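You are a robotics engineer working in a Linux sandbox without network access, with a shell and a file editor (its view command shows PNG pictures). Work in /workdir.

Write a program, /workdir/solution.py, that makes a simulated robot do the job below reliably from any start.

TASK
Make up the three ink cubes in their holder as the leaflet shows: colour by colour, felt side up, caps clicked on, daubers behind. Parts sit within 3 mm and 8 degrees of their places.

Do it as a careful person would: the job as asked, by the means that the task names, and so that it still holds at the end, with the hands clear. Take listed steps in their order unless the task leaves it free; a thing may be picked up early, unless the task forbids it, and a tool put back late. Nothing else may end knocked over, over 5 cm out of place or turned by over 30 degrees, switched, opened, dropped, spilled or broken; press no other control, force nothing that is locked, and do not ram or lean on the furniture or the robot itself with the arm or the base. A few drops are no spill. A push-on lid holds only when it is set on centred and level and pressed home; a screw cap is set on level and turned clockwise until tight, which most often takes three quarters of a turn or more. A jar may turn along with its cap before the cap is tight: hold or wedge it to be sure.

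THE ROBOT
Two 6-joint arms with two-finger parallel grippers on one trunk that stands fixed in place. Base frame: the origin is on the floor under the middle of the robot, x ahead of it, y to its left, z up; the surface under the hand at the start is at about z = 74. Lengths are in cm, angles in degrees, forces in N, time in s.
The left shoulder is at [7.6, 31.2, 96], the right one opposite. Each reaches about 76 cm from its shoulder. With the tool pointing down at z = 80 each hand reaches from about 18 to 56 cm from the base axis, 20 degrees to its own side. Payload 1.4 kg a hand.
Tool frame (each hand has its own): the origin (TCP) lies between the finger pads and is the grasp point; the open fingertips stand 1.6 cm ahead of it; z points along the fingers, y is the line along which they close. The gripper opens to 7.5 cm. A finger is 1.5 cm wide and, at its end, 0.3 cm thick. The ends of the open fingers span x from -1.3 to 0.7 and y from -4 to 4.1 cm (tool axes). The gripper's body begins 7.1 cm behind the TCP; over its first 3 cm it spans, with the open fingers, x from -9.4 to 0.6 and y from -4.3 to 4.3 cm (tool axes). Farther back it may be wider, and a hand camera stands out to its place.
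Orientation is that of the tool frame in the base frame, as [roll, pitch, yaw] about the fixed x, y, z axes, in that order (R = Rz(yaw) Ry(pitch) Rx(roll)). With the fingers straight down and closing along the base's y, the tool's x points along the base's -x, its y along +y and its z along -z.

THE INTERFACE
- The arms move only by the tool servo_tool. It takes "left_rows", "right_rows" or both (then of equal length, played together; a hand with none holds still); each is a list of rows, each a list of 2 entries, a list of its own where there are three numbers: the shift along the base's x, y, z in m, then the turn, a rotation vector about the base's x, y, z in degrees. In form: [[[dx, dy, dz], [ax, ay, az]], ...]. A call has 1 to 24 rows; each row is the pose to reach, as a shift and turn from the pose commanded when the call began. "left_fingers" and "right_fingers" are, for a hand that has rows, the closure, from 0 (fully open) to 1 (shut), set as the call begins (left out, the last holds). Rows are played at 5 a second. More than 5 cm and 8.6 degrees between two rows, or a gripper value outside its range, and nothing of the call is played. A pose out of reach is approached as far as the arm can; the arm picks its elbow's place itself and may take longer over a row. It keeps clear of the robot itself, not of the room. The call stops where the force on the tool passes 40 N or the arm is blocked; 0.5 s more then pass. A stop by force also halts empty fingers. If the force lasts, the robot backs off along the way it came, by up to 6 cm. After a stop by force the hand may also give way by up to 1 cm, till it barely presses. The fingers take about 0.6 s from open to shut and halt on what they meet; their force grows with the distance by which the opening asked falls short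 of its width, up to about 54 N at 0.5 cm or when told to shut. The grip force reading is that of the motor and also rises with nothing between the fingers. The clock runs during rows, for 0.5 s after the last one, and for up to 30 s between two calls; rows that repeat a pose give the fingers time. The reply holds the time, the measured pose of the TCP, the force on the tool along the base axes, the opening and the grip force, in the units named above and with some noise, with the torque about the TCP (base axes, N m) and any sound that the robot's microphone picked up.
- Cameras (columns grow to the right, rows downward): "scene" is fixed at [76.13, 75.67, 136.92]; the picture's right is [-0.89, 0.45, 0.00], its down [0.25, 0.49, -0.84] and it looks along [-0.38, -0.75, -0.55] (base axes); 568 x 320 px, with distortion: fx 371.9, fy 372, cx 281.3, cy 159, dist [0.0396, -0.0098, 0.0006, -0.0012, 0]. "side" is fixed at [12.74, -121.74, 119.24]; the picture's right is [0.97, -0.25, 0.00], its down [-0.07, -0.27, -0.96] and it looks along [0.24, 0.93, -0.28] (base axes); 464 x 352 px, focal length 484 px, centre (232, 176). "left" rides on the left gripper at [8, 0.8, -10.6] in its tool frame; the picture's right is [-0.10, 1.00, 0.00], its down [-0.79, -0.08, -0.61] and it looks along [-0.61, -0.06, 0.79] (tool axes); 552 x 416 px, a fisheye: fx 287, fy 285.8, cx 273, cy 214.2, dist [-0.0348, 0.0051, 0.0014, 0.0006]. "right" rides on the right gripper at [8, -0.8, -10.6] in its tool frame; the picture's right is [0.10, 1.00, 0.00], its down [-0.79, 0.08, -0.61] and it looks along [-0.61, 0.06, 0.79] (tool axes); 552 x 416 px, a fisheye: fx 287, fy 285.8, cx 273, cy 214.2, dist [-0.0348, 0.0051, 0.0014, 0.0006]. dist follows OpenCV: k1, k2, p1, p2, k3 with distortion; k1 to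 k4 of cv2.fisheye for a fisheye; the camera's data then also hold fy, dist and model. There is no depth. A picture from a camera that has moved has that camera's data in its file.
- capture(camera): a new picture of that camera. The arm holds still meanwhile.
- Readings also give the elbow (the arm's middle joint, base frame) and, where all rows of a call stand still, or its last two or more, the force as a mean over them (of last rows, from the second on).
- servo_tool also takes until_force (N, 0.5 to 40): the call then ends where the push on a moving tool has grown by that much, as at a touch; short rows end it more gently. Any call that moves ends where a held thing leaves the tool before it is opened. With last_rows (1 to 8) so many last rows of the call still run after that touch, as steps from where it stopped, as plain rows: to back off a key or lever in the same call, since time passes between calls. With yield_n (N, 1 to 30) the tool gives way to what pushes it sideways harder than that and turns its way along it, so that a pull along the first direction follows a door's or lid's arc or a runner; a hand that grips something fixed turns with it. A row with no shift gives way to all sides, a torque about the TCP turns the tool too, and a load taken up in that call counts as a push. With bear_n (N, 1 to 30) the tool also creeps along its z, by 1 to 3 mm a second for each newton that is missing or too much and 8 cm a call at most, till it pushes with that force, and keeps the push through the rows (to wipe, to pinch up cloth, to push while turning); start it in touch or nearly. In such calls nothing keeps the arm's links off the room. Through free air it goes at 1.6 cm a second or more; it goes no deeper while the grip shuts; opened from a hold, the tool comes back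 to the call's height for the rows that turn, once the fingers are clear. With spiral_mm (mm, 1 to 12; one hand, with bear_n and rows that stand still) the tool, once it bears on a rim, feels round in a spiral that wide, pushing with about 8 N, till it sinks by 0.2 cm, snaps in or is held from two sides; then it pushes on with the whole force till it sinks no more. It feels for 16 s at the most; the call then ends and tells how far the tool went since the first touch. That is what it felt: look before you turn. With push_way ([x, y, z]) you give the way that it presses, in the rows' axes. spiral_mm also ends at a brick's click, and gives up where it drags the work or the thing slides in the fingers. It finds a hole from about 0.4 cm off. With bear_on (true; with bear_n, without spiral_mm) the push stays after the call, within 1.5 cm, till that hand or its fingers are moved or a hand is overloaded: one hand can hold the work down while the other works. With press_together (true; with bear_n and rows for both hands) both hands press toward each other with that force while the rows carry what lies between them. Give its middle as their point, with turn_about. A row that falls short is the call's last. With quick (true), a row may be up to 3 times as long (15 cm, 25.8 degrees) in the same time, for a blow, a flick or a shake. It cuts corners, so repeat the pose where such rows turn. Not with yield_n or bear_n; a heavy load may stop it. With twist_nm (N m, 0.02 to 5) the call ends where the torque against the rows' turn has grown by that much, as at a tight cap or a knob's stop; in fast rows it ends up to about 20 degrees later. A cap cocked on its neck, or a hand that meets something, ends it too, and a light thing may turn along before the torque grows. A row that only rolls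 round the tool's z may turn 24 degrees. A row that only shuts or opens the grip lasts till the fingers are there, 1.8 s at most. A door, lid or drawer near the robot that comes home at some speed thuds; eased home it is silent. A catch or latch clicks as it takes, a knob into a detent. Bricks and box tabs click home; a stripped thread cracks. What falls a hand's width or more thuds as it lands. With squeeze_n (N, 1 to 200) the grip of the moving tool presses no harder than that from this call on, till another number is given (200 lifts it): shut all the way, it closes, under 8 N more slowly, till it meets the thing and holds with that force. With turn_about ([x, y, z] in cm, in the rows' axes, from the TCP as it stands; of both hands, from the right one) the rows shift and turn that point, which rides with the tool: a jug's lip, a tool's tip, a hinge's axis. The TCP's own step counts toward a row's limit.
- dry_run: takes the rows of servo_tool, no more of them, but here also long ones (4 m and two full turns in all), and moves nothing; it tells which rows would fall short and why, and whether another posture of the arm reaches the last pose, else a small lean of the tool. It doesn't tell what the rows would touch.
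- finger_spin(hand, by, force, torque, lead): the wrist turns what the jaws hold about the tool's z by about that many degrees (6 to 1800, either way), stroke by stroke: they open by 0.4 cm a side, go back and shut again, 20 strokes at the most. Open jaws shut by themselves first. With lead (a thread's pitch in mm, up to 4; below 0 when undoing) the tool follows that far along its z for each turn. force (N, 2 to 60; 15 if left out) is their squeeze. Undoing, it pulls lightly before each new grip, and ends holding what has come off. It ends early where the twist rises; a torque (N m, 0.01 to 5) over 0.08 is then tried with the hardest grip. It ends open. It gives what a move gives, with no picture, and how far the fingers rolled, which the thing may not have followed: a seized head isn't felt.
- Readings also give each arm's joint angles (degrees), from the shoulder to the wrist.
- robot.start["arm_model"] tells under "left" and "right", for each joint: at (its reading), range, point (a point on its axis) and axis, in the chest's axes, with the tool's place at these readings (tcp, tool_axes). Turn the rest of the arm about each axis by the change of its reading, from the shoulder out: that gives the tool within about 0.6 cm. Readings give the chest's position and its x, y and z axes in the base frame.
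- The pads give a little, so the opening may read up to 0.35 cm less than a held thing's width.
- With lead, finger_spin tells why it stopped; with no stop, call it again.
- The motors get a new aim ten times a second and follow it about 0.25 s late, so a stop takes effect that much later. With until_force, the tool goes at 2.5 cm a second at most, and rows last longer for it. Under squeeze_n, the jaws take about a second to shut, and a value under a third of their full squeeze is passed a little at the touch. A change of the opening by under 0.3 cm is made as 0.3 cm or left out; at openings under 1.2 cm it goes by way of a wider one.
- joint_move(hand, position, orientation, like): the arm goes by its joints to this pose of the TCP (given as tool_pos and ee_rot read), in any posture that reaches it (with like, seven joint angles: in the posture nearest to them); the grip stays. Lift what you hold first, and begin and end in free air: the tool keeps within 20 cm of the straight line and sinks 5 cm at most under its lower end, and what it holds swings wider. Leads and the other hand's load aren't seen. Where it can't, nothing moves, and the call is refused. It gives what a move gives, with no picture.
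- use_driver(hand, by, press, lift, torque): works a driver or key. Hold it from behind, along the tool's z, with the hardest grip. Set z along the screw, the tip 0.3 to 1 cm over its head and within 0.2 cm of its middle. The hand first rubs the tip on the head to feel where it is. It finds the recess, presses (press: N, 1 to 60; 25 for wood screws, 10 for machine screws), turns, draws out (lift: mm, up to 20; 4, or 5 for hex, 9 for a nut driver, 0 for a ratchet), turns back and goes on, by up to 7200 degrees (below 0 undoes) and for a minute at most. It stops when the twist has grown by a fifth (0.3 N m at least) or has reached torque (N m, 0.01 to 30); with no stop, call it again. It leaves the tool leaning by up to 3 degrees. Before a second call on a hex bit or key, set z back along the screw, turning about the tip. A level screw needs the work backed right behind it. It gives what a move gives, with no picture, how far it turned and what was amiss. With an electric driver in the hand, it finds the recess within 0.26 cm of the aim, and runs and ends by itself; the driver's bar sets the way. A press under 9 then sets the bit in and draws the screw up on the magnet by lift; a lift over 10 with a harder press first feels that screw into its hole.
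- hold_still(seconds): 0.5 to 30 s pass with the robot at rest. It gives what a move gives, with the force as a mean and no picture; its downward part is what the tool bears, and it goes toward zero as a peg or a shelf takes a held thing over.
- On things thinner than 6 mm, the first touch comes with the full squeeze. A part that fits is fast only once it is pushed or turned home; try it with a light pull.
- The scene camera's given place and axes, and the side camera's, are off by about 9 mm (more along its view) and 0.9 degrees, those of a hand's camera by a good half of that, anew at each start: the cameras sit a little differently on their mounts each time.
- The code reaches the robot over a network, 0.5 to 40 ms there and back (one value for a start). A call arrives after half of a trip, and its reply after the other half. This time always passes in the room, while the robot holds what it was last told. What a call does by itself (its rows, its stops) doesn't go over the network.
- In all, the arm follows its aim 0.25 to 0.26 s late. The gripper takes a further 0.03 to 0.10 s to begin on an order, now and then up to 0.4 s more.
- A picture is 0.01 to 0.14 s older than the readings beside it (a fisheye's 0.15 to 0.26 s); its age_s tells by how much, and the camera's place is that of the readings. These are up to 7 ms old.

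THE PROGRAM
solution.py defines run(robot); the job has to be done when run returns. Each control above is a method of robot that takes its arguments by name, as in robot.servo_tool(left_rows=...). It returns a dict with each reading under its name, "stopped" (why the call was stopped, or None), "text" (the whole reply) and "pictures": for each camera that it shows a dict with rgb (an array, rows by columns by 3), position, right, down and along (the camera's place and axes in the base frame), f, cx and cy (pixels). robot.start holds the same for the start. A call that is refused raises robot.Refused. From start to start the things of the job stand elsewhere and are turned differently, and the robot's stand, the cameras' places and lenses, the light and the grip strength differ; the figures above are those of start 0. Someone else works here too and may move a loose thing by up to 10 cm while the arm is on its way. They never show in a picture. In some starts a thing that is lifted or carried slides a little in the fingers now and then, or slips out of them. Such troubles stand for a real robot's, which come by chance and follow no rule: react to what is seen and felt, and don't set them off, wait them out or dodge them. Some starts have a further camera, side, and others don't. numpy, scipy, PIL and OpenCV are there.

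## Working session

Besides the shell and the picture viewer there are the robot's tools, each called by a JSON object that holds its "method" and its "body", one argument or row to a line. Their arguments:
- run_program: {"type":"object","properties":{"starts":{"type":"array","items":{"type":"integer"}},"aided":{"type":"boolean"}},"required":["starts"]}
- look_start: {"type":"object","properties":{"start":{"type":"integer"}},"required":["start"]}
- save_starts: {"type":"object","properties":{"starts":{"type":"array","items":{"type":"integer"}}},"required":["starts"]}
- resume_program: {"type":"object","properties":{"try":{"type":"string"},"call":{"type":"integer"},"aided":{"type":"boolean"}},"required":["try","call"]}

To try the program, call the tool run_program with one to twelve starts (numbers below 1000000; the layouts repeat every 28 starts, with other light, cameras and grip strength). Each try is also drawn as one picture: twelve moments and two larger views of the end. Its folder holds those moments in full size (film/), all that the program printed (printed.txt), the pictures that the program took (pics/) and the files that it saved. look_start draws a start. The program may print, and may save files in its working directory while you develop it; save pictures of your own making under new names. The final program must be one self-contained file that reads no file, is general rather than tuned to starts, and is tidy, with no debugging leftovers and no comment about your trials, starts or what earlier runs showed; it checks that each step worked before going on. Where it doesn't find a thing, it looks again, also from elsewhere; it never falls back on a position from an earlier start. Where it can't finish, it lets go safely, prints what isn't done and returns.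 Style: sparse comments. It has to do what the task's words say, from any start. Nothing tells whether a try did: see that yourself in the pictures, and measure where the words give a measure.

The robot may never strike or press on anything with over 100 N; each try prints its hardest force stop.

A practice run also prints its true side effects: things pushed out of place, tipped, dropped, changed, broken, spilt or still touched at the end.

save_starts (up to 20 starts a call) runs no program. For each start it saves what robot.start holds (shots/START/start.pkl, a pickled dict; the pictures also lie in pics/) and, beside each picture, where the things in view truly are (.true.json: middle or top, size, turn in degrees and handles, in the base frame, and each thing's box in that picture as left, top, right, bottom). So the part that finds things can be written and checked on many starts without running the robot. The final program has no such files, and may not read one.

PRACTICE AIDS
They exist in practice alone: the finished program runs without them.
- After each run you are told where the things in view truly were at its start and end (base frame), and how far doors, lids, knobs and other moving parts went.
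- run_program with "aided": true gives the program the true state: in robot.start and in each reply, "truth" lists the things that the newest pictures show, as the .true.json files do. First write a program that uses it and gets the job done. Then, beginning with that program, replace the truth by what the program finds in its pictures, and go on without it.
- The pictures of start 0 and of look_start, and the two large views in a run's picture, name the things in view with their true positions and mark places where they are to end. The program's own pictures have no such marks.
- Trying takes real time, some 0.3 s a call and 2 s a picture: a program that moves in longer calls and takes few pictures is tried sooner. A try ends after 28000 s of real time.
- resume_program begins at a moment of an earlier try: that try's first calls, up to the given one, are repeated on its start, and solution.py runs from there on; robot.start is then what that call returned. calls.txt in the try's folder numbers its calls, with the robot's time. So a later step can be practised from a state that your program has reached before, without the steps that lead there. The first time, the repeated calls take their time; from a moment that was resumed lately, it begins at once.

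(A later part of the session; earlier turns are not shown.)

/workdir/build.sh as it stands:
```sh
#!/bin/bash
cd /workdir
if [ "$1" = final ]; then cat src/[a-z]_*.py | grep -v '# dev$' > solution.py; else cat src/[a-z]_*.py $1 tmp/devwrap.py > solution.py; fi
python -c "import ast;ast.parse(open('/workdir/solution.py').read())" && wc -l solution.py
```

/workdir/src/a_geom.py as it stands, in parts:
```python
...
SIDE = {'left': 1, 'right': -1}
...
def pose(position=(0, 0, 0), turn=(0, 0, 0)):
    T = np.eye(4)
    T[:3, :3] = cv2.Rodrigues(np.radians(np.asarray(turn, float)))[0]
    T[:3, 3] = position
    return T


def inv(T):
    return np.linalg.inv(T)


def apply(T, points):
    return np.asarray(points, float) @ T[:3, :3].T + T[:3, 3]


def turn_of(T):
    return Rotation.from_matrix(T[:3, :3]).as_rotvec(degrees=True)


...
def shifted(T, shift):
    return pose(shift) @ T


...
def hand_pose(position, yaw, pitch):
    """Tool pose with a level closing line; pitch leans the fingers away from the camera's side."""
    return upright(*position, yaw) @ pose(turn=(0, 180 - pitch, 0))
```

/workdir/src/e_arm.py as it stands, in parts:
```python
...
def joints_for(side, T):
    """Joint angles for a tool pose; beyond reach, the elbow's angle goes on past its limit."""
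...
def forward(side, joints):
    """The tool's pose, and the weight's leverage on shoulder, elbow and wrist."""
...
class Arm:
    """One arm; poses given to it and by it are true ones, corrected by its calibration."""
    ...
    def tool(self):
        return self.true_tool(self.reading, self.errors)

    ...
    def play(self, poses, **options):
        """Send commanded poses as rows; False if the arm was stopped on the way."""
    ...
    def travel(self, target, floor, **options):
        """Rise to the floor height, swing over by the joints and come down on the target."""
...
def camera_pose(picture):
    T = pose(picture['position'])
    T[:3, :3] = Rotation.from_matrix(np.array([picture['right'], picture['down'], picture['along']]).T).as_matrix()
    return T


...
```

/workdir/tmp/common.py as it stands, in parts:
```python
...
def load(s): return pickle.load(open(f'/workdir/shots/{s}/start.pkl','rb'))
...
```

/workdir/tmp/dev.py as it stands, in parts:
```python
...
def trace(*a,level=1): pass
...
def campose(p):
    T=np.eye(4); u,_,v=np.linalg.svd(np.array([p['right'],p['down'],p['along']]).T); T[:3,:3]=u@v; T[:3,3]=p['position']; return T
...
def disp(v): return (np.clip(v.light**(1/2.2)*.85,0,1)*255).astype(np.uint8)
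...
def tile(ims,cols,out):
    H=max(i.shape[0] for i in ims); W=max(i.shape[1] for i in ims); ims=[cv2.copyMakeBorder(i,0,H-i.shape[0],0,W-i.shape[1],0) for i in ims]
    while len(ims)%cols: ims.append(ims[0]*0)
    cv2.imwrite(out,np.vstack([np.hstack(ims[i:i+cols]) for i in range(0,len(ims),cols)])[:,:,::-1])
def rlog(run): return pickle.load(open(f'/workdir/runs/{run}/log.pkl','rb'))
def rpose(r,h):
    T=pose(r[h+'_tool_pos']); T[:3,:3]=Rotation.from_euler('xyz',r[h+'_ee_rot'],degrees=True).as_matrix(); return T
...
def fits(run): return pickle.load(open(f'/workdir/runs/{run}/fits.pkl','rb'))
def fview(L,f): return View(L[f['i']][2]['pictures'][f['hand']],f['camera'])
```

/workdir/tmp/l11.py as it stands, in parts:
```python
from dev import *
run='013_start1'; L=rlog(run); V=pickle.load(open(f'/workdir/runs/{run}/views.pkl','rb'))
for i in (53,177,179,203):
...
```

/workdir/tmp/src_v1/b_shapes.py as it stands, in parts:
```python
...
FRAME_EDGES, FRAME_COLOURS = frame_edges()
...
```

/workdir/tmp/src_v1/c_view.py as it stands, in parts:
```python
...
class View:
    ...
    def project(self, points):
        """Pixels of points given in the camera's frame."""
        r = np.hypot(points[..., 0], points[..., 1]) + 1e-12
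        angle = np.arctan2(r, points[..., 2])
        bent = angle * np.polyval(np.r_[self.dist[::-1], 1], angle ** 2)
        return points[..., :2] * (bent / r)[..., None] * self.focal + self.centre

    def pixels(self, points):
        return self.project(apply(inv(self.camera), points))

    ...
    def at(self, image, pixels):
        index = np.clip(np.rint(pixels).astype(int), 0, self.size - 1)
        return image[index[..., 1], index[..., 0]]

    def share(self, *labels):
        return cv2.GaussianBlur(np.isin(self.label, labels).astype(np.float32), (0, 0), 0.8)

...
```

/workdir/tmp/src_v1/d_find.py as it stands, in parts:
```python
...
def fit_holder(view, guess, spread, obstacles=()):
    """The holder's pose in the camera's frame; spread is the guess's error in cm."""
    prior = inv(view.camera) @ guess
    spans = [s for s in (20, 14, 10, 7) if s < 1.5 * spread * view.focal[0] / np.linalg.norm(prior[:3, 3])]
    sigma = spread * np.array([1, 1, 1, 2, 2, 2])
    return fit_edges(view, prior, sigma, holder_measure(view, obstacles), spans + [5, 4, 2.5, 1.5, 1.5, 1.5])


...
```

View /workdir/tmp/a.png

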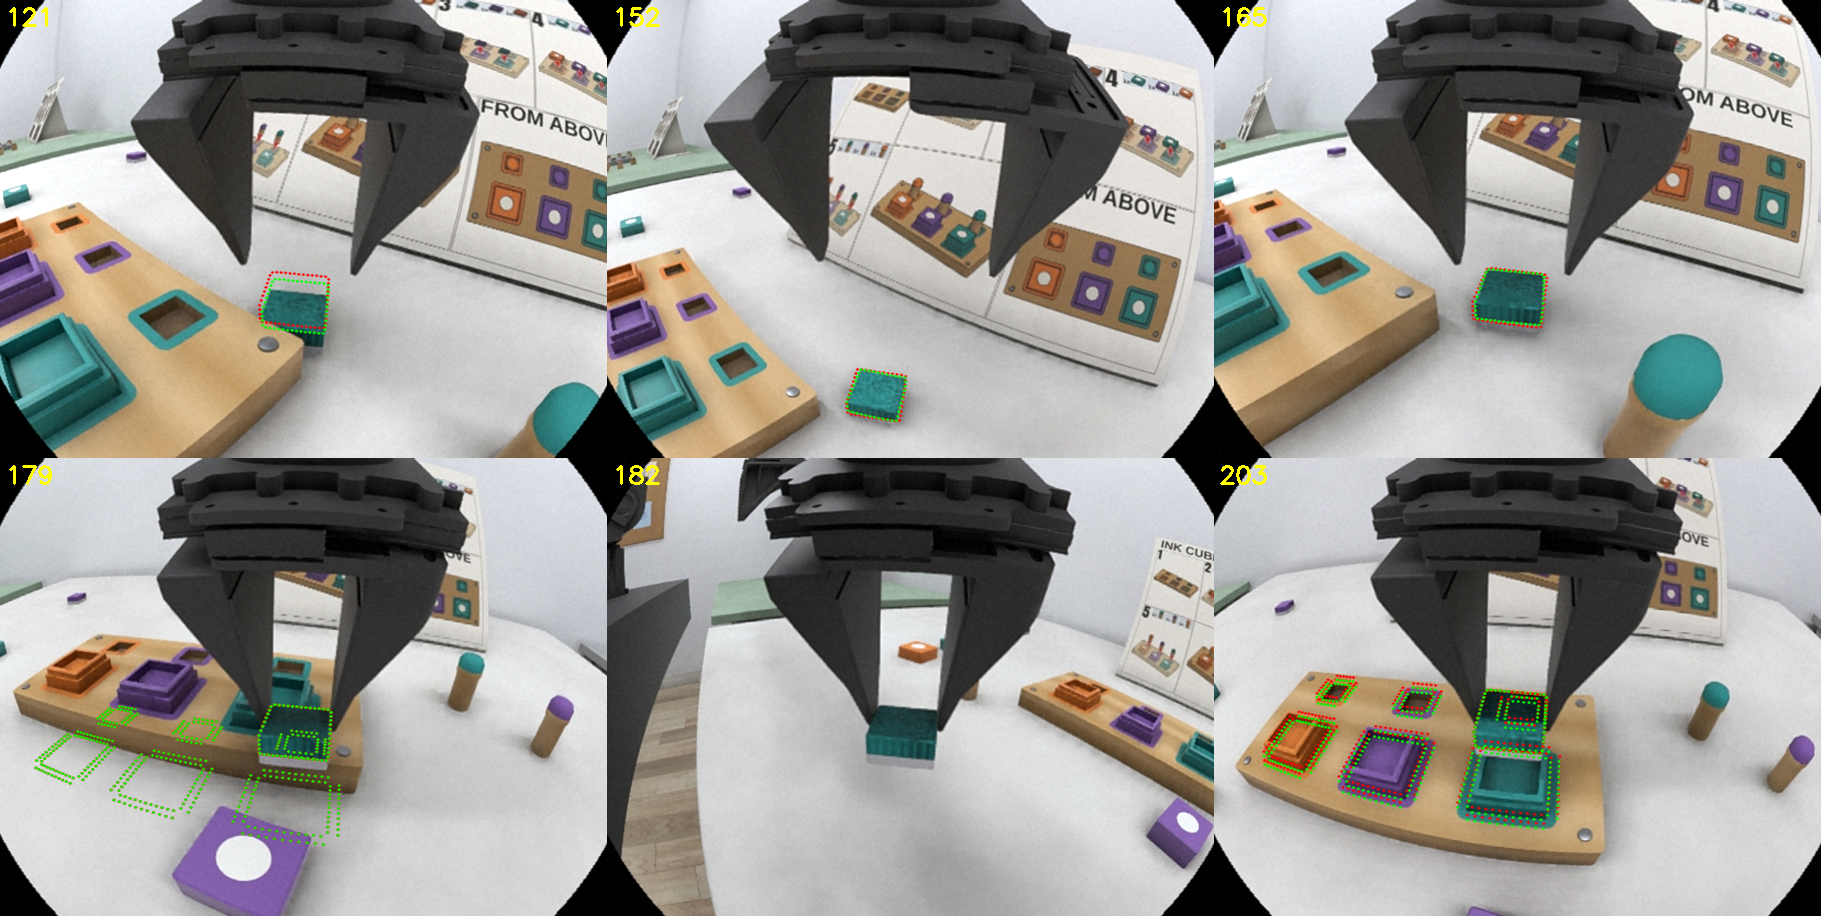

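```bash
cd /workdir/tmp && cat > m2.py <<'E'
from dev import *
run=sys.argv[1]
L=rlog(run); V=pickle.load(open(f'/workdir/runs/{run}/views.pkl','rb')); ims=[]
for i in [int(a) for a in sys.argv[2:]]:
    while L[i][0]!='capture': i-=1
    v=fview(L,V[i]); H=V[i]['holder']; p=L[i][2]['pictures'][V[i]['hand']]
    im=disp(v).copy()
    for q in v.pixels(apply(H,FRAME_EDGES[:,:3])): cv2.circle(im,tuple(np.rint(q*16).astype(int)),12,(255,0,0),-1,cv2.LINE_AA,4)
    im=np.ascontiguousarray(im[::-1,::-1]); cv2.putText(im,str(i),(5,25),0,.8,(255,255,0),2); ims.append(im)
    print(i,'given cam',campose(p)[:3,3],'used',V[i]['camera'][:3,3],'turn',turn_of(inv(campose(p))@V[i]['camera']),'tool',V[i]['tool'][:3,3],p.get('age_s'),V[i]['errors'].round(1))
tile(ims,3,'a.png')
E
python m2.py 013_start1 119 152 165 177 179 182; grep -n "179\|178\|177" ../runs/013_start1/calls.txt | head; ls ../runs/013_start1/ ../runs/013_start1/pics | head -30
```

```text
119 given cam [ 52.68 -21.79  87.3 ] used [ 54.5  -19.03  87.2 ] turn [-3.15 -0.54 -0.22] tool [ 63.94 -13.14  81.62] 0.189 [ 2.1 -0.7 -0.8 -2.9  0.6  2.6  1.5 -1.1 -1.3 -1.2 -0.3  0.3  0.4  0.3 -0.1]
152 given cam [ 54.65 -27.32  89.2 ] used [ 56.59 -24.5   89.27] turn [-2.81 -0.75 -0.89] tool [ 65.53 -17.54  84.12] 0.218 [ 2.1 -0.7 -0.8 -2.9  0.6  2.6  1.5 -1.1 -1.3 -1.2 -0.3  0.3  0.4  0.3 -0.1]
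165 given cam [ 53.4  -26.08  83.1 ] used [ 55.41 -23.32  83.04] turn [-3.03 -0.68 -0.63] tool [ 64.61 -16.99  77.54] 0.209 [ 2.1 -0.7 -0.8 -2.9  0.6  2.6  1.5 -1.1 -1.3 -1.2 -0.3  0.3  0.4  0.3 -0.1]
177 given cam [ 53.62 -26.22  85.91] used [ 55.64 -23.51  85.93] turn [-2.94 -0.6  -0.64] tool [ 64.88 -17.17  80.52] 0.208 [ 2.1 -0.7 -0.8 -2.9  0.6  2.6  1.5 -1.1 -1.3 -1.2 -0.3  0.3  0.4  0.3 -0.1]
179 given cam [ 39.88 -14.43  87.74] used [ 41.9  -12.23  87.88] turn [-3.77  0.23  1.79] tool [ 52.98 -10.77  82.41] 0.187 [ 2.1 -0.7 -0.8 -2.9  0.6  2.6  1.5 -1.1 -1.3 -1.2 -0.3  0.3  0.4  0.3 -0.1]
182 given cam [ 23.24 -10.98  87.74] used [24.1  -7.87 88.2 ] turn [-4.03 -0.34  0.41] tool [30.01  1.67 82.81] 0.207 [ 2.1 -0.7 -0.8 -2.9  0.6  2.6  1.5 -1.1 -1.3 -1.2 -0.3  0.3  0.4  0.3 -0.1]
177:177 253.3 s capture
178:178 256.3 s servo_tool
179:179 256.3 s capture
../runs/013_start1/:
calls.txt
film
film.png
fits.pkl
log.pkl
pics
printed.txt
solution.py
trace.txt
views.pkl

../runs/013_start1/pics:
000_left.json
000_left.png
000_right.json
000_right.png
000_scene.json
000_scene.png
000_side.json
000_side.png
002_left.json
002_left.png
005_left.json
005_left.png
007_left.json
007_left.png
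010_left.json
010_left.png
012_left.json
```

View /workdir/tmp/a.png

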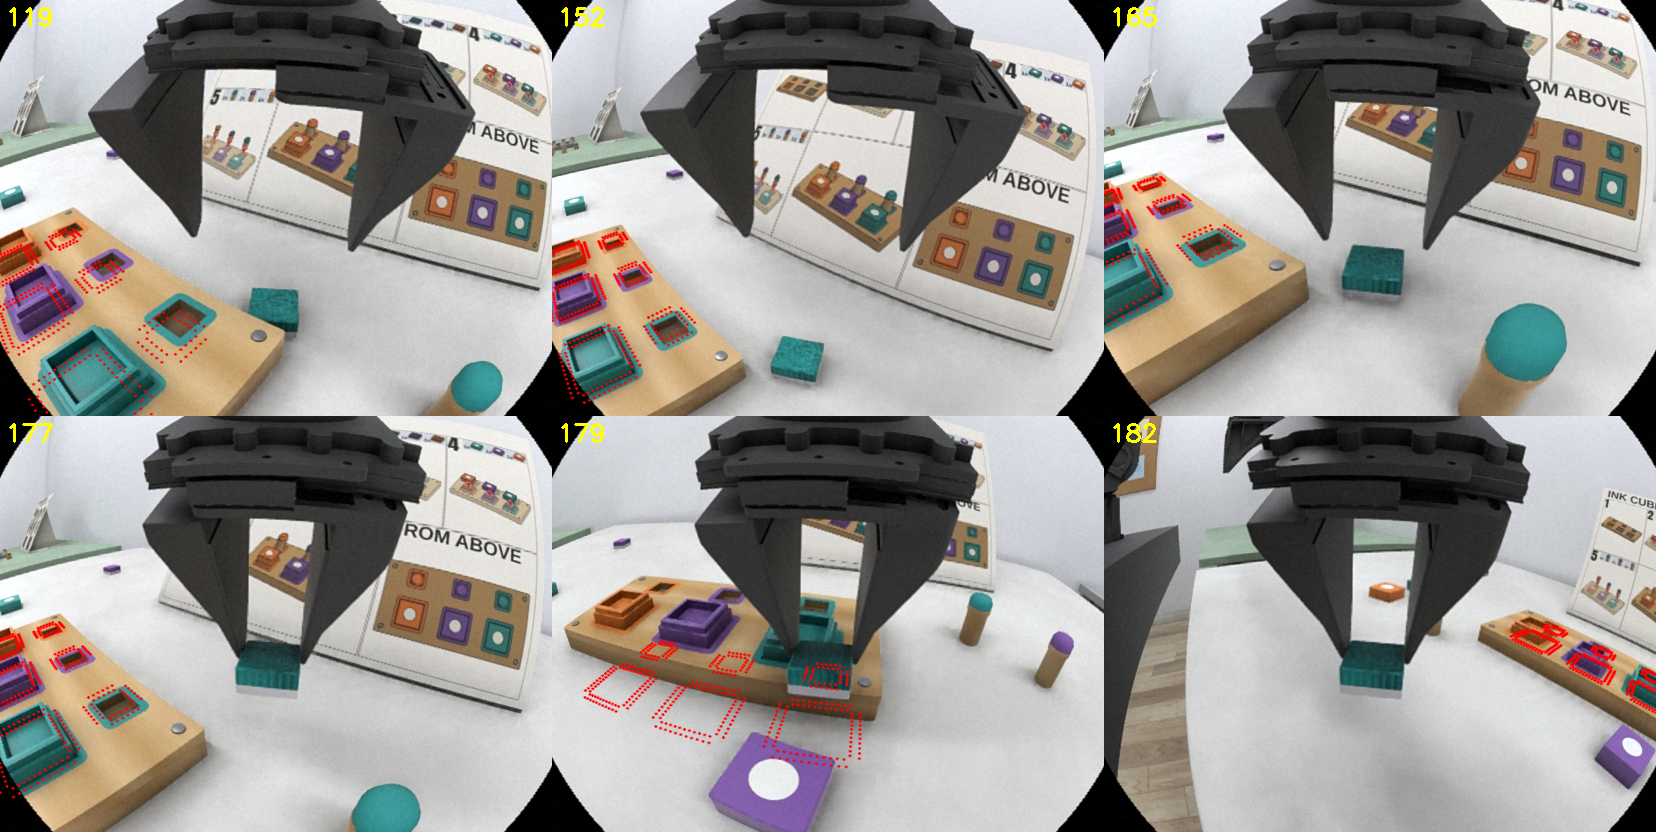

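```bash
cd /workdir/tmp && cat > m3.py <<'E'
from dev import *
run=sys.argv[1]
L=rlog(run)
for i in map(int,sys.argv[2:]):
    n,k,r=L[i]
    h='left' if 'left_rows' in k else 'right'
    print(i,{a:b for a,b in k.items() if 'rows' not in a})
    for d,a in k[h+'_rows']: print(np.array(d)*100,np.array(a))
    print(r['text'])
E
python m3.py 013_start1 178 118 151; python - <<'E'
from dev import *
L=rlog('013_start1')
print(L[179][2]['text']); print({k:v for k,v in L[179][2]['pictures']['right'].items() if k!='rgb'})
E
```

```text
178 {}
[-0.   -0.11  1.34] [ 0.06 -0.01 -0.05]
[ 0.02 -0.1   2.91] [ 0.06 -0.01 -0.05]
[-0.09 -0.12  2.9 ] [ 0.06 -0.01 -0.05]
[-1.59  1.7   3.01] [-0.77  1.01 -5.41]
[-3.62  3.3   3.03] [ -1.53   1.52 -10.81]
[-6.02  4.64  2.96] [ -2.15   1.51 -16.23]
[-8.74  5.67  2.8 ] [ -2.58   1.   -21.64]
[-11.73   6.35   2.55] [ -2.78   0.02 -26.99]
[-11.73   6.35   2.55] [ -2.78   0.02 -26.99]
[-11.73   6.35   2.55] [ -2.78   0.02 -26.99]
[-11.73   6.35   1.13] [ -2.76   0.   -27.  ]
[-11.73   6.35   1.13] [ -2.76   0.   -27.  ]
t: 256.3
left_tool_pos: [25.27, 44.04, 96.32]
left_ee_rot: [179.8, 0.0, -177.5]
left_contact_force: [-0.3, 0.0, -0.6]
left_moment: [0.03, -0.01, -0.01]
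left_width: 7.5
left_gripper_force: 0.0
left_joint angles: [-30.9, 0.9, 0.0, 107.5, 71.4, 90.2, -28.4]
left_elbow: [8.1, 31.19, 122.39]
right_tool_pos: [51.67, -13.32, 81.75]
right_ee_rot: [-176.8, 26.4, -175.5]
right_contact_force: [-0.3, 0.6, 1.0]
right_moment: [-0.05, 0.09, -0.01]
right_width: 2.7
right_gripper_force: 26.4
right_joint angles: [22.4, 41.7, 0.0, 86.4, 27.5, 100.9, 16.2]
right_elbow: [24.09, -22.59, 115.7]
right joints allow a turn about the tool's z of: [100.0, -140.0]
chest position: [-0.0, -0.02, 95.99]
chest axes: [[1.0, 0.0, 0.0], [0.0, 1.0, 0.0], [0.0, 0.0, 1.0]]
stops so far: 1, the hardest at 40 N
118 {'right_fingers': 0.0}
[-0.13 -0.06  0.72] [-0.53  0.69  0.07]
[-0.13 -0.06  0.72] [-0.53  0.69  0.07]
[ 1.59 -2.25  0.72] [-0.19  1.81  3.48]
[ 3.25 -4.53  0.72] [0.27 2.55 6.98]
[ 4.86 -6.91  0.71] [ 0.81  2.89 10.55]
[ 6.41 -9.39  0.7 ] [ 1.37  2.82 14.17]
[  7.88 -11.95   0.69] [ 1.91  2.34 17.82]
[  9.27 -14.6    0.67] [ 2.37  1.46 21.48]
[ 10.57 -17.33   0.66] [ 2.7   0.19 25.14]
[ 10.57 -17.33   0.66] [ 2.7   0.19 25.14]
[ 10.57 -17.33   0.66] [ 2.7   0.19 25.14]
[ 10.54 -17.34  -0.86] [ 2.7   0.19 25.14]
[ 10.54 -17.34  -0.86] [ 2.7   0.19 25.14]
t: 169.4
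left_tool_pos: [25.26, 44.03, 96.31]
left_ee_rot: [179.8, 0.0, -177.5]
left_contact_force: [0.0, 0.4, 0.1]
left_moment: [0.0, 0.0, 0.01]
left_width: 7.5
left_gripper_force: 0.1
left_joint angles: [-30.9, 0.9, 0.0, 107.5, 71.5, 90.2, -28.4]
left_elbow: [8.1, 31.19, 122.39]
right_tool_pos: [62.88, -15.67, 81.31]
right_ee_rot: [179.9, 26.3, -153.0]
right_contact_force: [-3.8, -0.6, -0.1]
right_moment: [-0.01, -0.01, -0.04]
right_width: 7.5
right_gripper_force: 0.0
right_joint angles: [13.3, 70.6, 0.0, 32.9, 50.8, 83.9, -12.4]
right_elbow: [32.19, -23.8, 104.81]
right joints allow a turn about the tool's z of: [130.0, -100.0]
chest position: [0.01, 0.01, 95.99]
chest axes: [[1.0, 0.0, 0.0], [0.0, 1.0, 0.0], [0.0, 0.0, 1.0]]
151 {'right_fingers': 0.0}
[0.   0.   0.84] [ 0.07  0.07 -0.  ]
[-0.24 -0.03  0.83] [ 0.07  0.07 -0.  ]
[-0.14  0.29  0.88] [-2.27 -0.72  6.09]
[-0.27  0.53  0.92] [-4.6  -1.55 12.18]
[-0.39  0.72  0.96] [-6.92 -2.44 18.27]
[-0.5   0.86  1.  ] [-9.23 -3.37 24.35]
[-0.59  0.96  1.04] [-11.53  -4.36  30.43]
[-0.65  1.03  1.07] [-13.82  -5.4   36.5 ]
[-0.68  1.07  1.11] [-16.12  -6.49  42.56]
[-0.69  1.08  1.14] [-18.41  -7.63  48.61]
[-0.66  1.07  1.16] [-20.7   -8.83  54.65]
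[-0.59  1.04  1.19] [-22.99 -10.08  60.68]
[-0.49  1.01  1.21] [-25.29 -11.4   66.69]
[-0.36  0.98  1.23] [-27.6  -12.77  72.69]
[-0.18  0.95  1.24] [-29.92 -14.2   78.67]
[0.02 0.93 1.26] [-32.25 -15.69  84.62]
[0.26 0.93 1.26] [-34.6  -17.25  90.56]
[0.43 0.93 1.26] [-36.97 -18.86  96.47]
[0.53 0.95 1.27] [-36.97 -18.87  96.47]
[0.53 0.95 1.27] [-36.97 -18.87  96.47]
[ 0.51  0.95 -0.25] [-36.97 -18.87  96.47]
[ 0.51  0.95 -0.25] [-36.97 -18.87  96.47]
t: 224.8
left_tool_pos: [25.26, 44.01, 96.34]
left_ee_rot: [179.8, 0.0, -177.6]
left_contact_force: [-0.1, 0.7, 0.1]
left_moment: [0.0, -0.01, 0.02]
left_width: 7.5
left_gripper_force: 0.1
left_joint angles: [-30.9, 0.9, 0.0, 107.5, 71.5, 90.2, -28.4]
left_elbow: [8.1, 31.19, 122.39]
right_tool_pos: [64.35, -19.95, 83.79]
right_ee_rot: [-179.7, 28.9, -146.3]
right_contact_force: [-0.2, 0.3, -0.1]
right_moment: [-0.01, -0.03, 0.02]
right_width: 7.49
right_gripper_force: 0.1
right_joint angles: [8.1, 70.8, 0.0, 27.5, 55.1, 78.2, -22.7]
right_elbow: [32.7, -26.2, 104.68]
right joints allow a turn about the tool's z of: [140.0, -90.0]
chest position: [0.01, 0.01, 95.99]
chest axes: [[1.0, 0.0, 0.0], [0.0, 1.0, 0.0], [0.0, 0.0, 1.0]]
taken
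{'position': array([ 39.88, -14.43,  87.74]), 'right': array([-0.14,  0.99, -0.09]), 'down': array([0.42, 0.14, 0.89]), 'along': array([ 0.89,  0.09, -0.44]), 'f': 287.0, 'cx': 273.0, 'cy': 214.2, 'fy': 285.8, 'dist': array([-0.03,  0.01,  0.  ,  0.  ]), 'model': 'fisheye', 'age_s': 0.187}
```

```bash
cd /workdir/tmp && cat > m4.py <<'E'
from dev import *
run='013_start1'
L=rlog(run); V=pickle.load(open(f'/workdir/runs/{run}/views.pkl','rb'))
for i in (179,119,152,165,177,203):
    v=fview(L,V[i]); H=V[i]['holder']
    best=None
    for dx in ((0,2,4,6,8) if i==179 else (0,)):
      for dz in ((0,2,-2) if i==179 else (0,)):
        f=fit_holder(v,shifted(H,(dx,0,dz)),2.0)
        if best is None or f.found>best.found: best=f
    cam=H@inv(best.T); tool=cam@inv(V[i]['camera'])@V[i]['tool']
    print(i,best.found,best.sought,'tool true',tool[:3,3],'believed',V[i]['tool'][:3,3],'turn',turn_of(tool@inv(V[i]['tool'])),'dq',joints_for(-1,tool)-joints_for(-1,V[i]['tool']))
E
python m4.py
```

```text
179 100 282 tool true [46.54 -8.52 82.59] believed [ 52.98 -10.77  82.41] turn [-10.74   3.97  -0.58] dq [ 9.19 -2.2   2.11 10.64 10.71  6.26]
119 256 309 tool true [ 62.95 -13.49  81.3 ] believed [ 63.94 -13.14  81.62] turn [-0.14  0.52  0.07] dq [-0.08 -4.68  9.81 -4.58 -0.08 -0.13]
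152 217 269 tool true [ 65.3  -17.7   84.72] believed [ 65.53 -17.54  84.12] turn [ 0.42 -1.6  -0.11] dq [-0.15 -6.4  11.91 -7.16 -0.13  0.04]
165 157 195 tool true [ 64.45 -17.07  77.95] believed [ 64.61 -16.99  77.54] turn [-0.08 -0.23 -0.03] dq [-0.   -1.45  2.02 -0.77  0.12 -0.04]
177 189 225 tool true [ 64.61 -17.12  80.81] believed [ 64.88 -17.17  80.52] turn [ 0.09 -0.24  0.02] dq [ 0.09 -1.98  3.35 -1.63  0.    0.08]
203 277 390 tool true [ 53.47 -10.62  82.21] believed [ 53.31 -10.62  81.97] turn [ 0.07 -0.15 -0.13] dq [-0.07  0.12 -0.76  0.49  0.    0.06]
```

```bash
cd /workdir/tmp && cat > m5.py <<'E'
from dev import *
run='013_start1'
L=rlog(run); V=pickle.load(open(f'/workdir/runs/{run}/views.pkl','rb'))
i=179
v=fview(L,V[i]); H=V[i]['holder']; mount=inv(V[i]['tool'])@V[i]['camera']; q0=joints_for(-1,V[i]['tool'])
sh=[cv2.GaussianBlur(v.share(l),(0,0),3) for l in range(3)]
pts=apply(H,FRAME_EDGES[:,:3])
res=[]
for a in np.arange(-4,4.1,2):
 for b in np.arange(-16,16.1,2):
  for c in np.arange(-20,20.1,2):
   for d in np.arange(-20,20.1,2):
    q=q0+(a,b,c,d,0,0); cam=forward(-1,q)[0]@mount; px=v.project(apply(inv(cam),pts))
    res.append((sum(v.at(sh[l],px[FRAME_COLOURS==l]).sum() for l in range(3)),a,b,c,d))
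res.sort(reverse=True)
out=[]
for r in res[:60]:
    v.camera=forward(-1,q0+(*r[1:],0,0))[0]@mount
    f=fit_holder(v,H,1.0); out.append((f.found,f.sought,f))
out.sort(key=lambda o:-o[0])
for o in out[:4]:
    cam=H@inv(o[2].T); tool=cam@inv(mount)
    print(o[:2],'tool true',tool[:3,3],'turn',turn_of(tool@inv(V[i]['tool'])),'dq',joints_for(-1,tool)-q0)
print(q0)
E
python m5.py
```

```text
(np.int64(184), np.int64(268)) tool true [ 49.55 -12.34  79.47] turn [-2.51  5.5   0.27] dq [-0.03 -0.41  6.44 -0.05 -0.11 -0.28]
(np.int64(184), np.int64(268)) tool true [ 49.55 -12.34  79.47] turn [-2.51  5.48  0.26] dq [-0.03 -0.42  6.47 -0.08 -0.11 -0.28]
(np.int64(184), np.int64(268)) tool true [ 49.55 -12.34  79.46] turn [-2.51  5.47  0.26] dq [-0.03 -0.42  6.48 -0.09 -0.1  -0.27]
(np.int64(184), np.int64(268)) tool true [ 49.55 -12.34  79.47] turn [-2.51  5.5   0.27] dq [-0.03 -0.41  6.43 -0.03 -0.12 -0.28]
[ 24.43  42.41  84.78  24.31 101.52  18.88]
```

```bash
cd /workdir/tmp && cat > m6.py <<'E'
from dev import *
run=sys.argv[1]
L=rlog(run)
cmd={h:rpose(L[0][2],h) for h in SIDE}
tr=open(f'/workdir/runs/{run}/trace.txt').read().split('\n')
res={int(l.split()[0]) for l in tr if 'RESYNC' in l}
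prev=L[0][2]
for i,(n,k,r) in enumerate(L):
    if n!='servo_tool': continue
    h='left' if 'left_rows' in k else 'right'; s=SIDE[h]; c0=cmd[h]
    Q=[]
    for d,a in k[h+'_rows']:
        c=pose(turn=a)@c0; c[:3,3]=c0[:3,3]+np.array(d)*100; Q.append(joints_for(s,c))
    Q=np.array([joints_for(s,c0)]+Q); cmd[h]=c
    if r['stopped']: cmd[h]=rpose(r,h)
    e=Q[-1]-joints_for(s,rpose(r,h)); dt=r['t']-prev['t']-0.5-0.2*len(k[h+'_rows'])
    if i<int(sys.argv[2]) and len(Q)>6: print(i,h[0],'n',len(Q)-1,'extra %.1f'%dt,'move',(Q[-1]-Q[0]).round(0),'vmax',abs(np.diff(Q,axis=0)).max(0).round(0),'cmd-rd',e.round(1),'q3 %.0f'%Q[-1,2],'RESYNC'*(i in res))
    prev=r
E
python m6.py 013_start1 152
```

```text
1 l n 11 extra 0.1 move [  0.  18.  -9. -21.   2. -20.] vmax [0. 4. 2. 4. 0. 4.] cmd-rd [ 0.1  0.3 -0.4 -0.1  0.2 -0.2] q3 71 
3 l n 11 extra 0.4 move [ 12.  27. -25. -10.  14.  30.] vmax [3. 5. 6. 3. 3. 6.] cmd-rd [-0.  -0.2  0.9 -0.7  0.   0. ] q3 46 
5 l n 7 extra 0.1 move [ 1. -0.  1. -1.  1.  3.] vmax [1. 1. 3. 3. 1. 3.] cmd-rd [ 0.1 -0.3 -0.3 -0.   0.2  0.2] q3 47 
7 l n 12 extra 0.1 move [ -6.   1.  -3.   1. -18. -43.] vmax [1. 0. 3. 4. 3. 7.] cmd-rd [-0.2  0.   0.1 -0.2 -0.2 -0.3] q3 44 
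9 l n 12 extra 0.2 move [ -7.   6. -10.   8. -18. -44.] vmax [1. 1. 5. 4. 3. 7.] cmd-rd [-0.1  0.2 -1.6  0.8 -0.2 -0.2] q3 35 
11 l n 14 extra 0.1 move [-10. -28.  40. -17.  17.  43.] vmax [1. 4. 6. 4. 2. 5.] cmd-rd [-0.  -0.2 -0.4  0.2  0.3  0.2] q3 75 
13 l n 12 extra 0.2 move [ 16. -16.  16.  22.   2.  16.] vmax [3. 3. 3. 4. 0. 3.] cmd-rd [ 0.1 -0.1  0.   0.1  0.1  0.2] q3 91 
15 l n 16 extra -0.0 move [-35.  12.  -8. -30.  -4. -19.] vmax [4. 1. 1. 3. 0. 2.] cmd-rd [-0.1  0.7 -0.8  0.4 -0.3 -0.2] q3 83 
17 l n 11 extra 0.1 move [-16.  -3.  -4.  19.   3.   3.] vmax [3. 1. 1. 4. 0. 1.] cmd-rd [ 0.  -0.1 -0.4  0.3  0.2  0.1] q3 79 
19 l n 12 extra 0.1 move [  2. -28.  33.   7.   1.  -8.] vmax [0. 5. 5. 1. 0. 1.] cmd-rd [ 0.1  0.2 -0.1  0.1  0.1 -0.3] q3 112 
21 l n 9 extra 0.2 move [-18.  -1.  -5.   6.   0. -18.] vmax [6. 0. 2. 2. 0. 6.] cmd-rd [-0.1 -0.1 -0.5  0.3 -0.1 -0.2] q3 107 
22 r n 21 extra 0.0 move [ 63.  32. -33. -10.   1.  42.] vmax [4. 2. 2. 1. 0. 3.] cmd-rd [ 0.  -0.1  0.6 -0.7  0.3  0.4] q3 64 
24 r n 14 extra 0.8 move [  4.  29. -30.   9.  16.  57.] vmax [1. 4. 4. 3. 2. 7.] cmd-rd [ 0.   0.5 -0.4  0.1  0.1  0.3] q3 34 
26 r n 11 extra 0.5 move [ -2. -19.  38. -32.  -5. -36.] vmax [0. 4. 8. 7. 1. 7.] cmd-rd [-0.1  0.2 -1.6 -0.3 -0.2  0. ] q3 72 RESYNC
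28 r n 8 extra 0.1 move [ -3.  19. -40.  28.  -6.  -1.] vmax [ 1. 11. 20. 13.  3.  0.] cmd-rd [-0.1 -0.8  1.5 -0.7 -0.3 -0.2] q3 32 RESYNC
30 r n 12 extra 0.1 move [ -3.  -6.  12.  -7. -11. -42.] vmax [1. 1. 2. 1. 2. 7.] cmd-rd [-0.1 -0.7  1.3 -1.  -0.3 -0.3] q3 45 
32 r n 12 extra 0.3 move [ -5.   4.  -7.   7. -14. -43.] vmax [1. 1. 3. 3. 2. 7.] cmd-rd [-0.1  0.3 -1.   0.3 -0.2 -0.1] q3 37 
34 r n 15 extra 0.4 move [ -3. -29.  42. -24.  14.  51.] vmax [0. 3. 5. 4. 2. 6.] cmd-rd [-0.  -0.1 -1.3  0.6  0.3  0.4] q3 79 RESYNC
36 r n 12 extra 0.3 move [ 16. -16.  14.  23.   3.  17.] vmax [3. 3. 2. 4. 0. 3.] cmd-rd [-0.   0.2 -0.1  0.1  0.1  0.2] q3 93 RESYNC
38 r n 15 extra 0.0 move [-35.  13.  -6. -30.  -4. -19.] vmax [4. 1. 1. 3. 0. 2.] cmd-rd [ 0.1  0.   0.1 -0.4 -0.2  0. ] q3 87 
40 r n 10 extra 0.4 move [-16.  -2.  -5.  19.   3.   3.] vmax [4. 1. 1. 5. 1. 1.] cmd-rd [ 0.   0.  -0.6  0.5 -0.1 -0. ] q3 83 
42 r n 12 extra 0.1 move [  2. -28.  33.   7.   1.  -8.] vmax [0. 5. 6. 1. 0. 1.] cmd-rd [ 0.   0.1  0.1  0.2  0.2 -0.3] q3 116 
44 r n 22 extra 1.3 move [ 55.  52. -52. -15.  -4.  -4.] vmax [3. 3. 3. 3. 0. 1.] cmd-rd [ 0.   0.3  0.1 -0.1  0.  -0.1] q3 64 
49 r n 6 extra 0.8 move [0. 0. 0. 0. 0. 0.] vmax [0. 0. 0. 0. 0. 0.] cmd-rd [-0.   0.3  0.   0.  -0.1 -0. ] q3 67 
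52 r n 17 extra 0.0 move [-22.   4.  -8.   4.  10.  38.] vmax [2. 1. 2. 3. 1. 4.] cmd-rd [-0.2 -0.   0.7 -0.6 -0.   0.1] q3 56 
56 r n 6 extra 0.0 move [-1. -0.  2.  2.  1. -1.] vmax [0. 0. 0. 0. 0. 0.] cmd-rd [-0.4  1.   1.2  2.7  1.1 -0.5] q3 75 
57 r n 8 extra -0.0 move [  2.   9. -15.  10.   2.   1.] vmax [0. 2. 4. 3. 1. 0.] cmd-rd [ 0.1  1.9  1.9 -2.   1.1 -0.1] q3 60 
66 r n 6 extra 0.0 move [-1. -0.  2.  2.  1. -1.] vmax [0. 0. 0. 0. 0. 0.] cmd-rd [-0.4  1.   1.   2.6  1.1 -0.5] q3 75 
67 r n 8 extra -0.0 move [  2.   9. -15.  10.   2.   1.] vmax [0. 2. 4. 3. 1. 0.] cmd-rd [ 0.1  1.6  0.8 -0.6  0.4  0.2] q3 59 
73 r n 12 extra 0.1 move [ 13. -21.  41. -26.  -6. -23.] vmax [2. 4. 7. 4. 1. 4.] cmd-rd [-0.   0.3  0.3 -0.3 -0.1 -0.2] q3 95 
78 r n 6 extra 0.8 move [0. 0. 0. 0. 0. 0.] vmax [0. 0. 0. 0. 0. 0.] cmd-rd [-0.1  0.2  0.1  0.1 -0.2  0.1] q3 97 
81 r n 14 extra 0.1 move [ -5.  25. -46.  24.  11.  32.] vmax [1. 4. 8. 4. 2. 5.] cmd-rd [-0.1 -0.   0.4 -0.4 -0.   0.2] q3 49 
88 r n 7 extra 0.0 move [-0. -0.  3.  2.  1. -1.] vmax [0. 0. 0. 0. 0. 0.] cmd-rd [-0.3  0.9  0.5  3.5  0.7 -0.4] q3 70 
89 r n 8 extra -0.0 move [  1.  10. -18.  12.   1.   0.] vmax [0. 2. 4. 4. 1. 0.] cmd-rd [ 0.   1.6  1.3 -0.7  0.4  0.1] q3 51 
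95 r n 14 extra 0.0 move [-12. -43.  80. -50.  -3. -17.] vmax [ 2.  6. 10.  6.  0.  2.] cmd-rd [-0.1  0.5 -0.2 -0.1 -0.  -0.1] q3 123 
100 r n 6 extra 1.0 move [0. 0. 0. 0. 0. 0.] vmax [0. 0. 0. 0. 0. 0.] cmd-rd [-0.1  0.2 -0.  -0.1 -0.1 -0.1] q3 125 
103 r n 17 extra 0.0 move [ 20.  43. -79.  40.   9.  19.] vmax [2. 5. 9. 4. 1. 2.] cmd-rd [-0.  -0.4  1.3 -1.1  0.4  0.1] q3 44 
111 r n 7 extra 0.1 move [-0. -1.  3.  2.  0. -1.] vmax [0. 0. 1. 0. 0. 0.] cmd-rd [-0.1  0.8  0.6  4.   0.4 -0.4] q3 67 
112 r n 8 extra 0.0 move [  1.  10. -20.  14.   0.   0.] vmax [0. 2. 4. 4. 0. 0.] cmd-rd [-0.1  1.8  1.1  0.3 -0.4  0.1] q3 48 
118 r n 13 extra 0.1 move [-24.   5.  -8.  -3. -22. -44.] vmax [3. 1. 5. 4. 3. 6.] cmd-rd [ 0.1  0.4 -0.3  0.1 -0.1 -0.1] q3 33 
123 r n 11 extra 0.1 move [  2. -25.  32.   1.   8.  13.] vmax [ 1.  8. 15.  6.  3.  4.] cmd-rd [-0.1  1.5 -1.1  1.2  0.   0. ] q3 55 RESYNC
125 r n 24 extra 2.9 move [-17.  30. -20. -42.  -6.  87.] vmax [ 1. 12. 25. 13.  0.  5.] cmd-rd [ 0.1 -1.   1.3 -0.8  0.1  0.1] q3 35 
129 r n 23 extra 0.1 move [  5. -27.  16.  35.   5. -88.] vmax [ 0. 15. 29. 15.  0.  6.] cmd-rd [ 0.  -0.4  0.1  0.3  0.  -0.3] q3 51 
131 r n 11 extra 0.1 move [ 11.  17. -14.  -3.  -6. -11.] vmax [2. 3. 4. 4. 1. 2.] cmd-rd [-0.1  0.4 -0.1 -0.5 -0.3 -0.2] q3 37 RESYNC
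133 r n 8 extra -0.0 move [ 0.  4.  3. -6. -1. -2.] vmax [0. 1. 1. 1. 0. 0.] cmd-rd [ 0.   0.8 -0.9  0.3 -0.3 -0.3] q3 40 
138 r n 23 extra 0.1 move [ -3. -15.  31. -17.   7.  99.] vmax [0. 2. 7. 6. 0. 7.] cmd-rd [-0.1  0.5 -0.1 -0.   0.2  0.3] q3 67 RESYNC
140 r n 8 extra 0.2 move [-1.  4.  4. -7. -2. -1.] vmax [0. 1. 1. 1. 0. 0.] cmd-rd [-0.1  0.3  0.2 -0.3 -0.1 -0.2] q3 71 
146 r n 7 extra -0.0 move [ 0.  2.  1. -0.  1. -0.] vmax [0. 0. 0. 0. 0. 0.] cmd-rd [-0.   0.9 -0.   0.5  0.1 -0.3] q3 72 
147 r n 16 extra 0.0 move [-5.  2. -4.  2. -3. -5.] vmax [0. 0. 0. 0. 0. 0.] cmd-rd [-0.3  0.9 -0.1  0.6  0.1 -0.5] q3 68 
149 r n 6 extra 0.1 move [-0. -5. -2.  7. -0.  0.] vmax [0. 1. 1. 2. 0. 0.] cmd-rd [-0.1 -0.3 -0.4  0.3 -0.4 -0.2] q3 66 
151 r n 22 extra 0.1 move [   5.   16.  -36.   22.   -5. -100.] vmax [0. 2. 6. 5. 0. 6.] cmd-rd [-0.   0.5  3.1 -0.6 -0.4 -0.1] q3 30 RESYNC
```

```bash
cd /workdir && cat > tmp/exp_osc.py <<'E'

import time
def run(robot):
    arm=Arm(robot,'right'); arm.parked=False
    A=hand_pose((63.6,-19.6,88),29,30); B=hand_pose((51.7,-13.3,88),2,30)
    arm.travel(A,88)
    for mode in ('fast','fast0','smooth','fast'):
        for a,b in ((A,B),(B,A)):
            qa,qb=joints_for(-1,a),joints_for(-1,b)
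            if mode=='smooth':
                s=np.linspace(0,1,16)[1:]; s=s*s*(3-2*s); s=list(s)+[1]
            else: s=[.2,.4,.6,.8,1]+[1]*(4 if mode=='fast' else 0)
            arm.play([forward(-1,qa+x*(qb-qa))[0] for x in s])
            out=[joints_for(-1,arm.reading)[2]-qb[2]]
            for k in range(5):
                p=robot.capture(camera='right')['pictures']['right']
                out.append(joints_for(-1,camera_pose(p)@inv(arm.mount))[2]-qb[2]); time.sleep(0.1)
            print(mode,'%.0f'%(qb-qa)[2],np.array(out))
E
./build.sh tmp/exp_osc.py
```

```text
1432 solution.py
```

{"method": "run_program", "body": {
  "starts": [1],
  "aided": true
}}

```text
start 1: the program ran to its end; ended at 30 s after 49 calls; force stops 0; side effects: none; picture: runs/014_start1/film.png
truly, at the start (base frame, cm): orange cube base middle [41.8, -20.1, 75.0], turned -89.0 degrees; orange felt insert middle [35.5, -29.7, 74.7], turned -42.0 degrees; orange ink dauber middle [44.5, 11.5, 76.4], turned -102.0 degrees; purple cube base middle [41.1, -5.8, 75.0], turned -51.0 degrees; purple felt insert middle [77.8, 29.7, 74.7], turned 9.0 degrees; purple ink dauber middle [53.1, -32.8, 76.4], turned -166.0 degrees; teal cube base middle [41.3, 2.7, 75.0], turned -30.0 degrees; teal felt insert middle [61.9, -15.7, 74.7], turned -62.0 degrees; teal ink dauber middle [58.7, -26.6, 76.4], turned 17.0 degrees; orange cube cap middle [47.0, 24.3, 74.8], turned 18.0 degrees; purple cube cap middle [42.5, -13.1, 74.8], turned -101.0 degrees; teal cube cap middle [54.6, 24.7, 74.8], turned 88.0 degrees
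truly, at the end (base frame, cm): orange cube base middle [41.8, -20.1, 75.0], turned -89.0 degrees; orange felt insert middle [35.5, -29.7, 74.7], turned -42.0 degrees; orange ink dauber middle [44.5, 11.5, 76.4], turned -102.0 degrees; purple cube base middle [41.1, -5.8, 75.0], turned -51.0 degrees; purple felt insert middle [77.8, 29.7, 74.7], turned 9.0 degrees; purple ink dauber middle [53.1, -32.8, 76.4], turned -166.0 degrees; teal cube base middle [41.3, 2.7, 75.0], turned -30.0 degrees; teal felt insert middle [61.9, -15.7, 74.7], turned -62.0 degrees; teal ink dauber middle [58.7, -26.6, 76.4], turned 17.0 degrees; orange cube cap middle [47.0, 24.3, 74.8], turned 18.0 degrees; purple cube cap middle [42.5, -13.1, 74.8], turned -101.0 degrees; teal cube cap middle [54.6, 24.7, 74.8], turned 88.0 degrees; ink cube leaflet middle [83.0, -15.5, 87.3], turned -89.0 degrees
fast 55 [1.78 1.85 1.84 1.86 1.87 1.86]
fast -55 [-3.75 -2.99 -3.15 -3.36 -2.83 -2.78]
fast0 55 [1.07 1.15 1.87 1.88 1.81 1.85]
fast0 -55 [-2.08 -1.31 -1.70 -1.62 -1.08 -1.44]
smooth 55 [-0.01  0.01  0.04  0.05  0.05  0.05]
smooth -55 [-0.08  0.28 -0.30 -0.48 -0.45 -0.21]
fast 55 [1.10 1.20 1.19 1.22 1.20 1.19]
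fast -55 [-2.48 -2.41 -2.78 -2.70 -2.71 -2.66]
calls 50 pics 40 cpu 0
```

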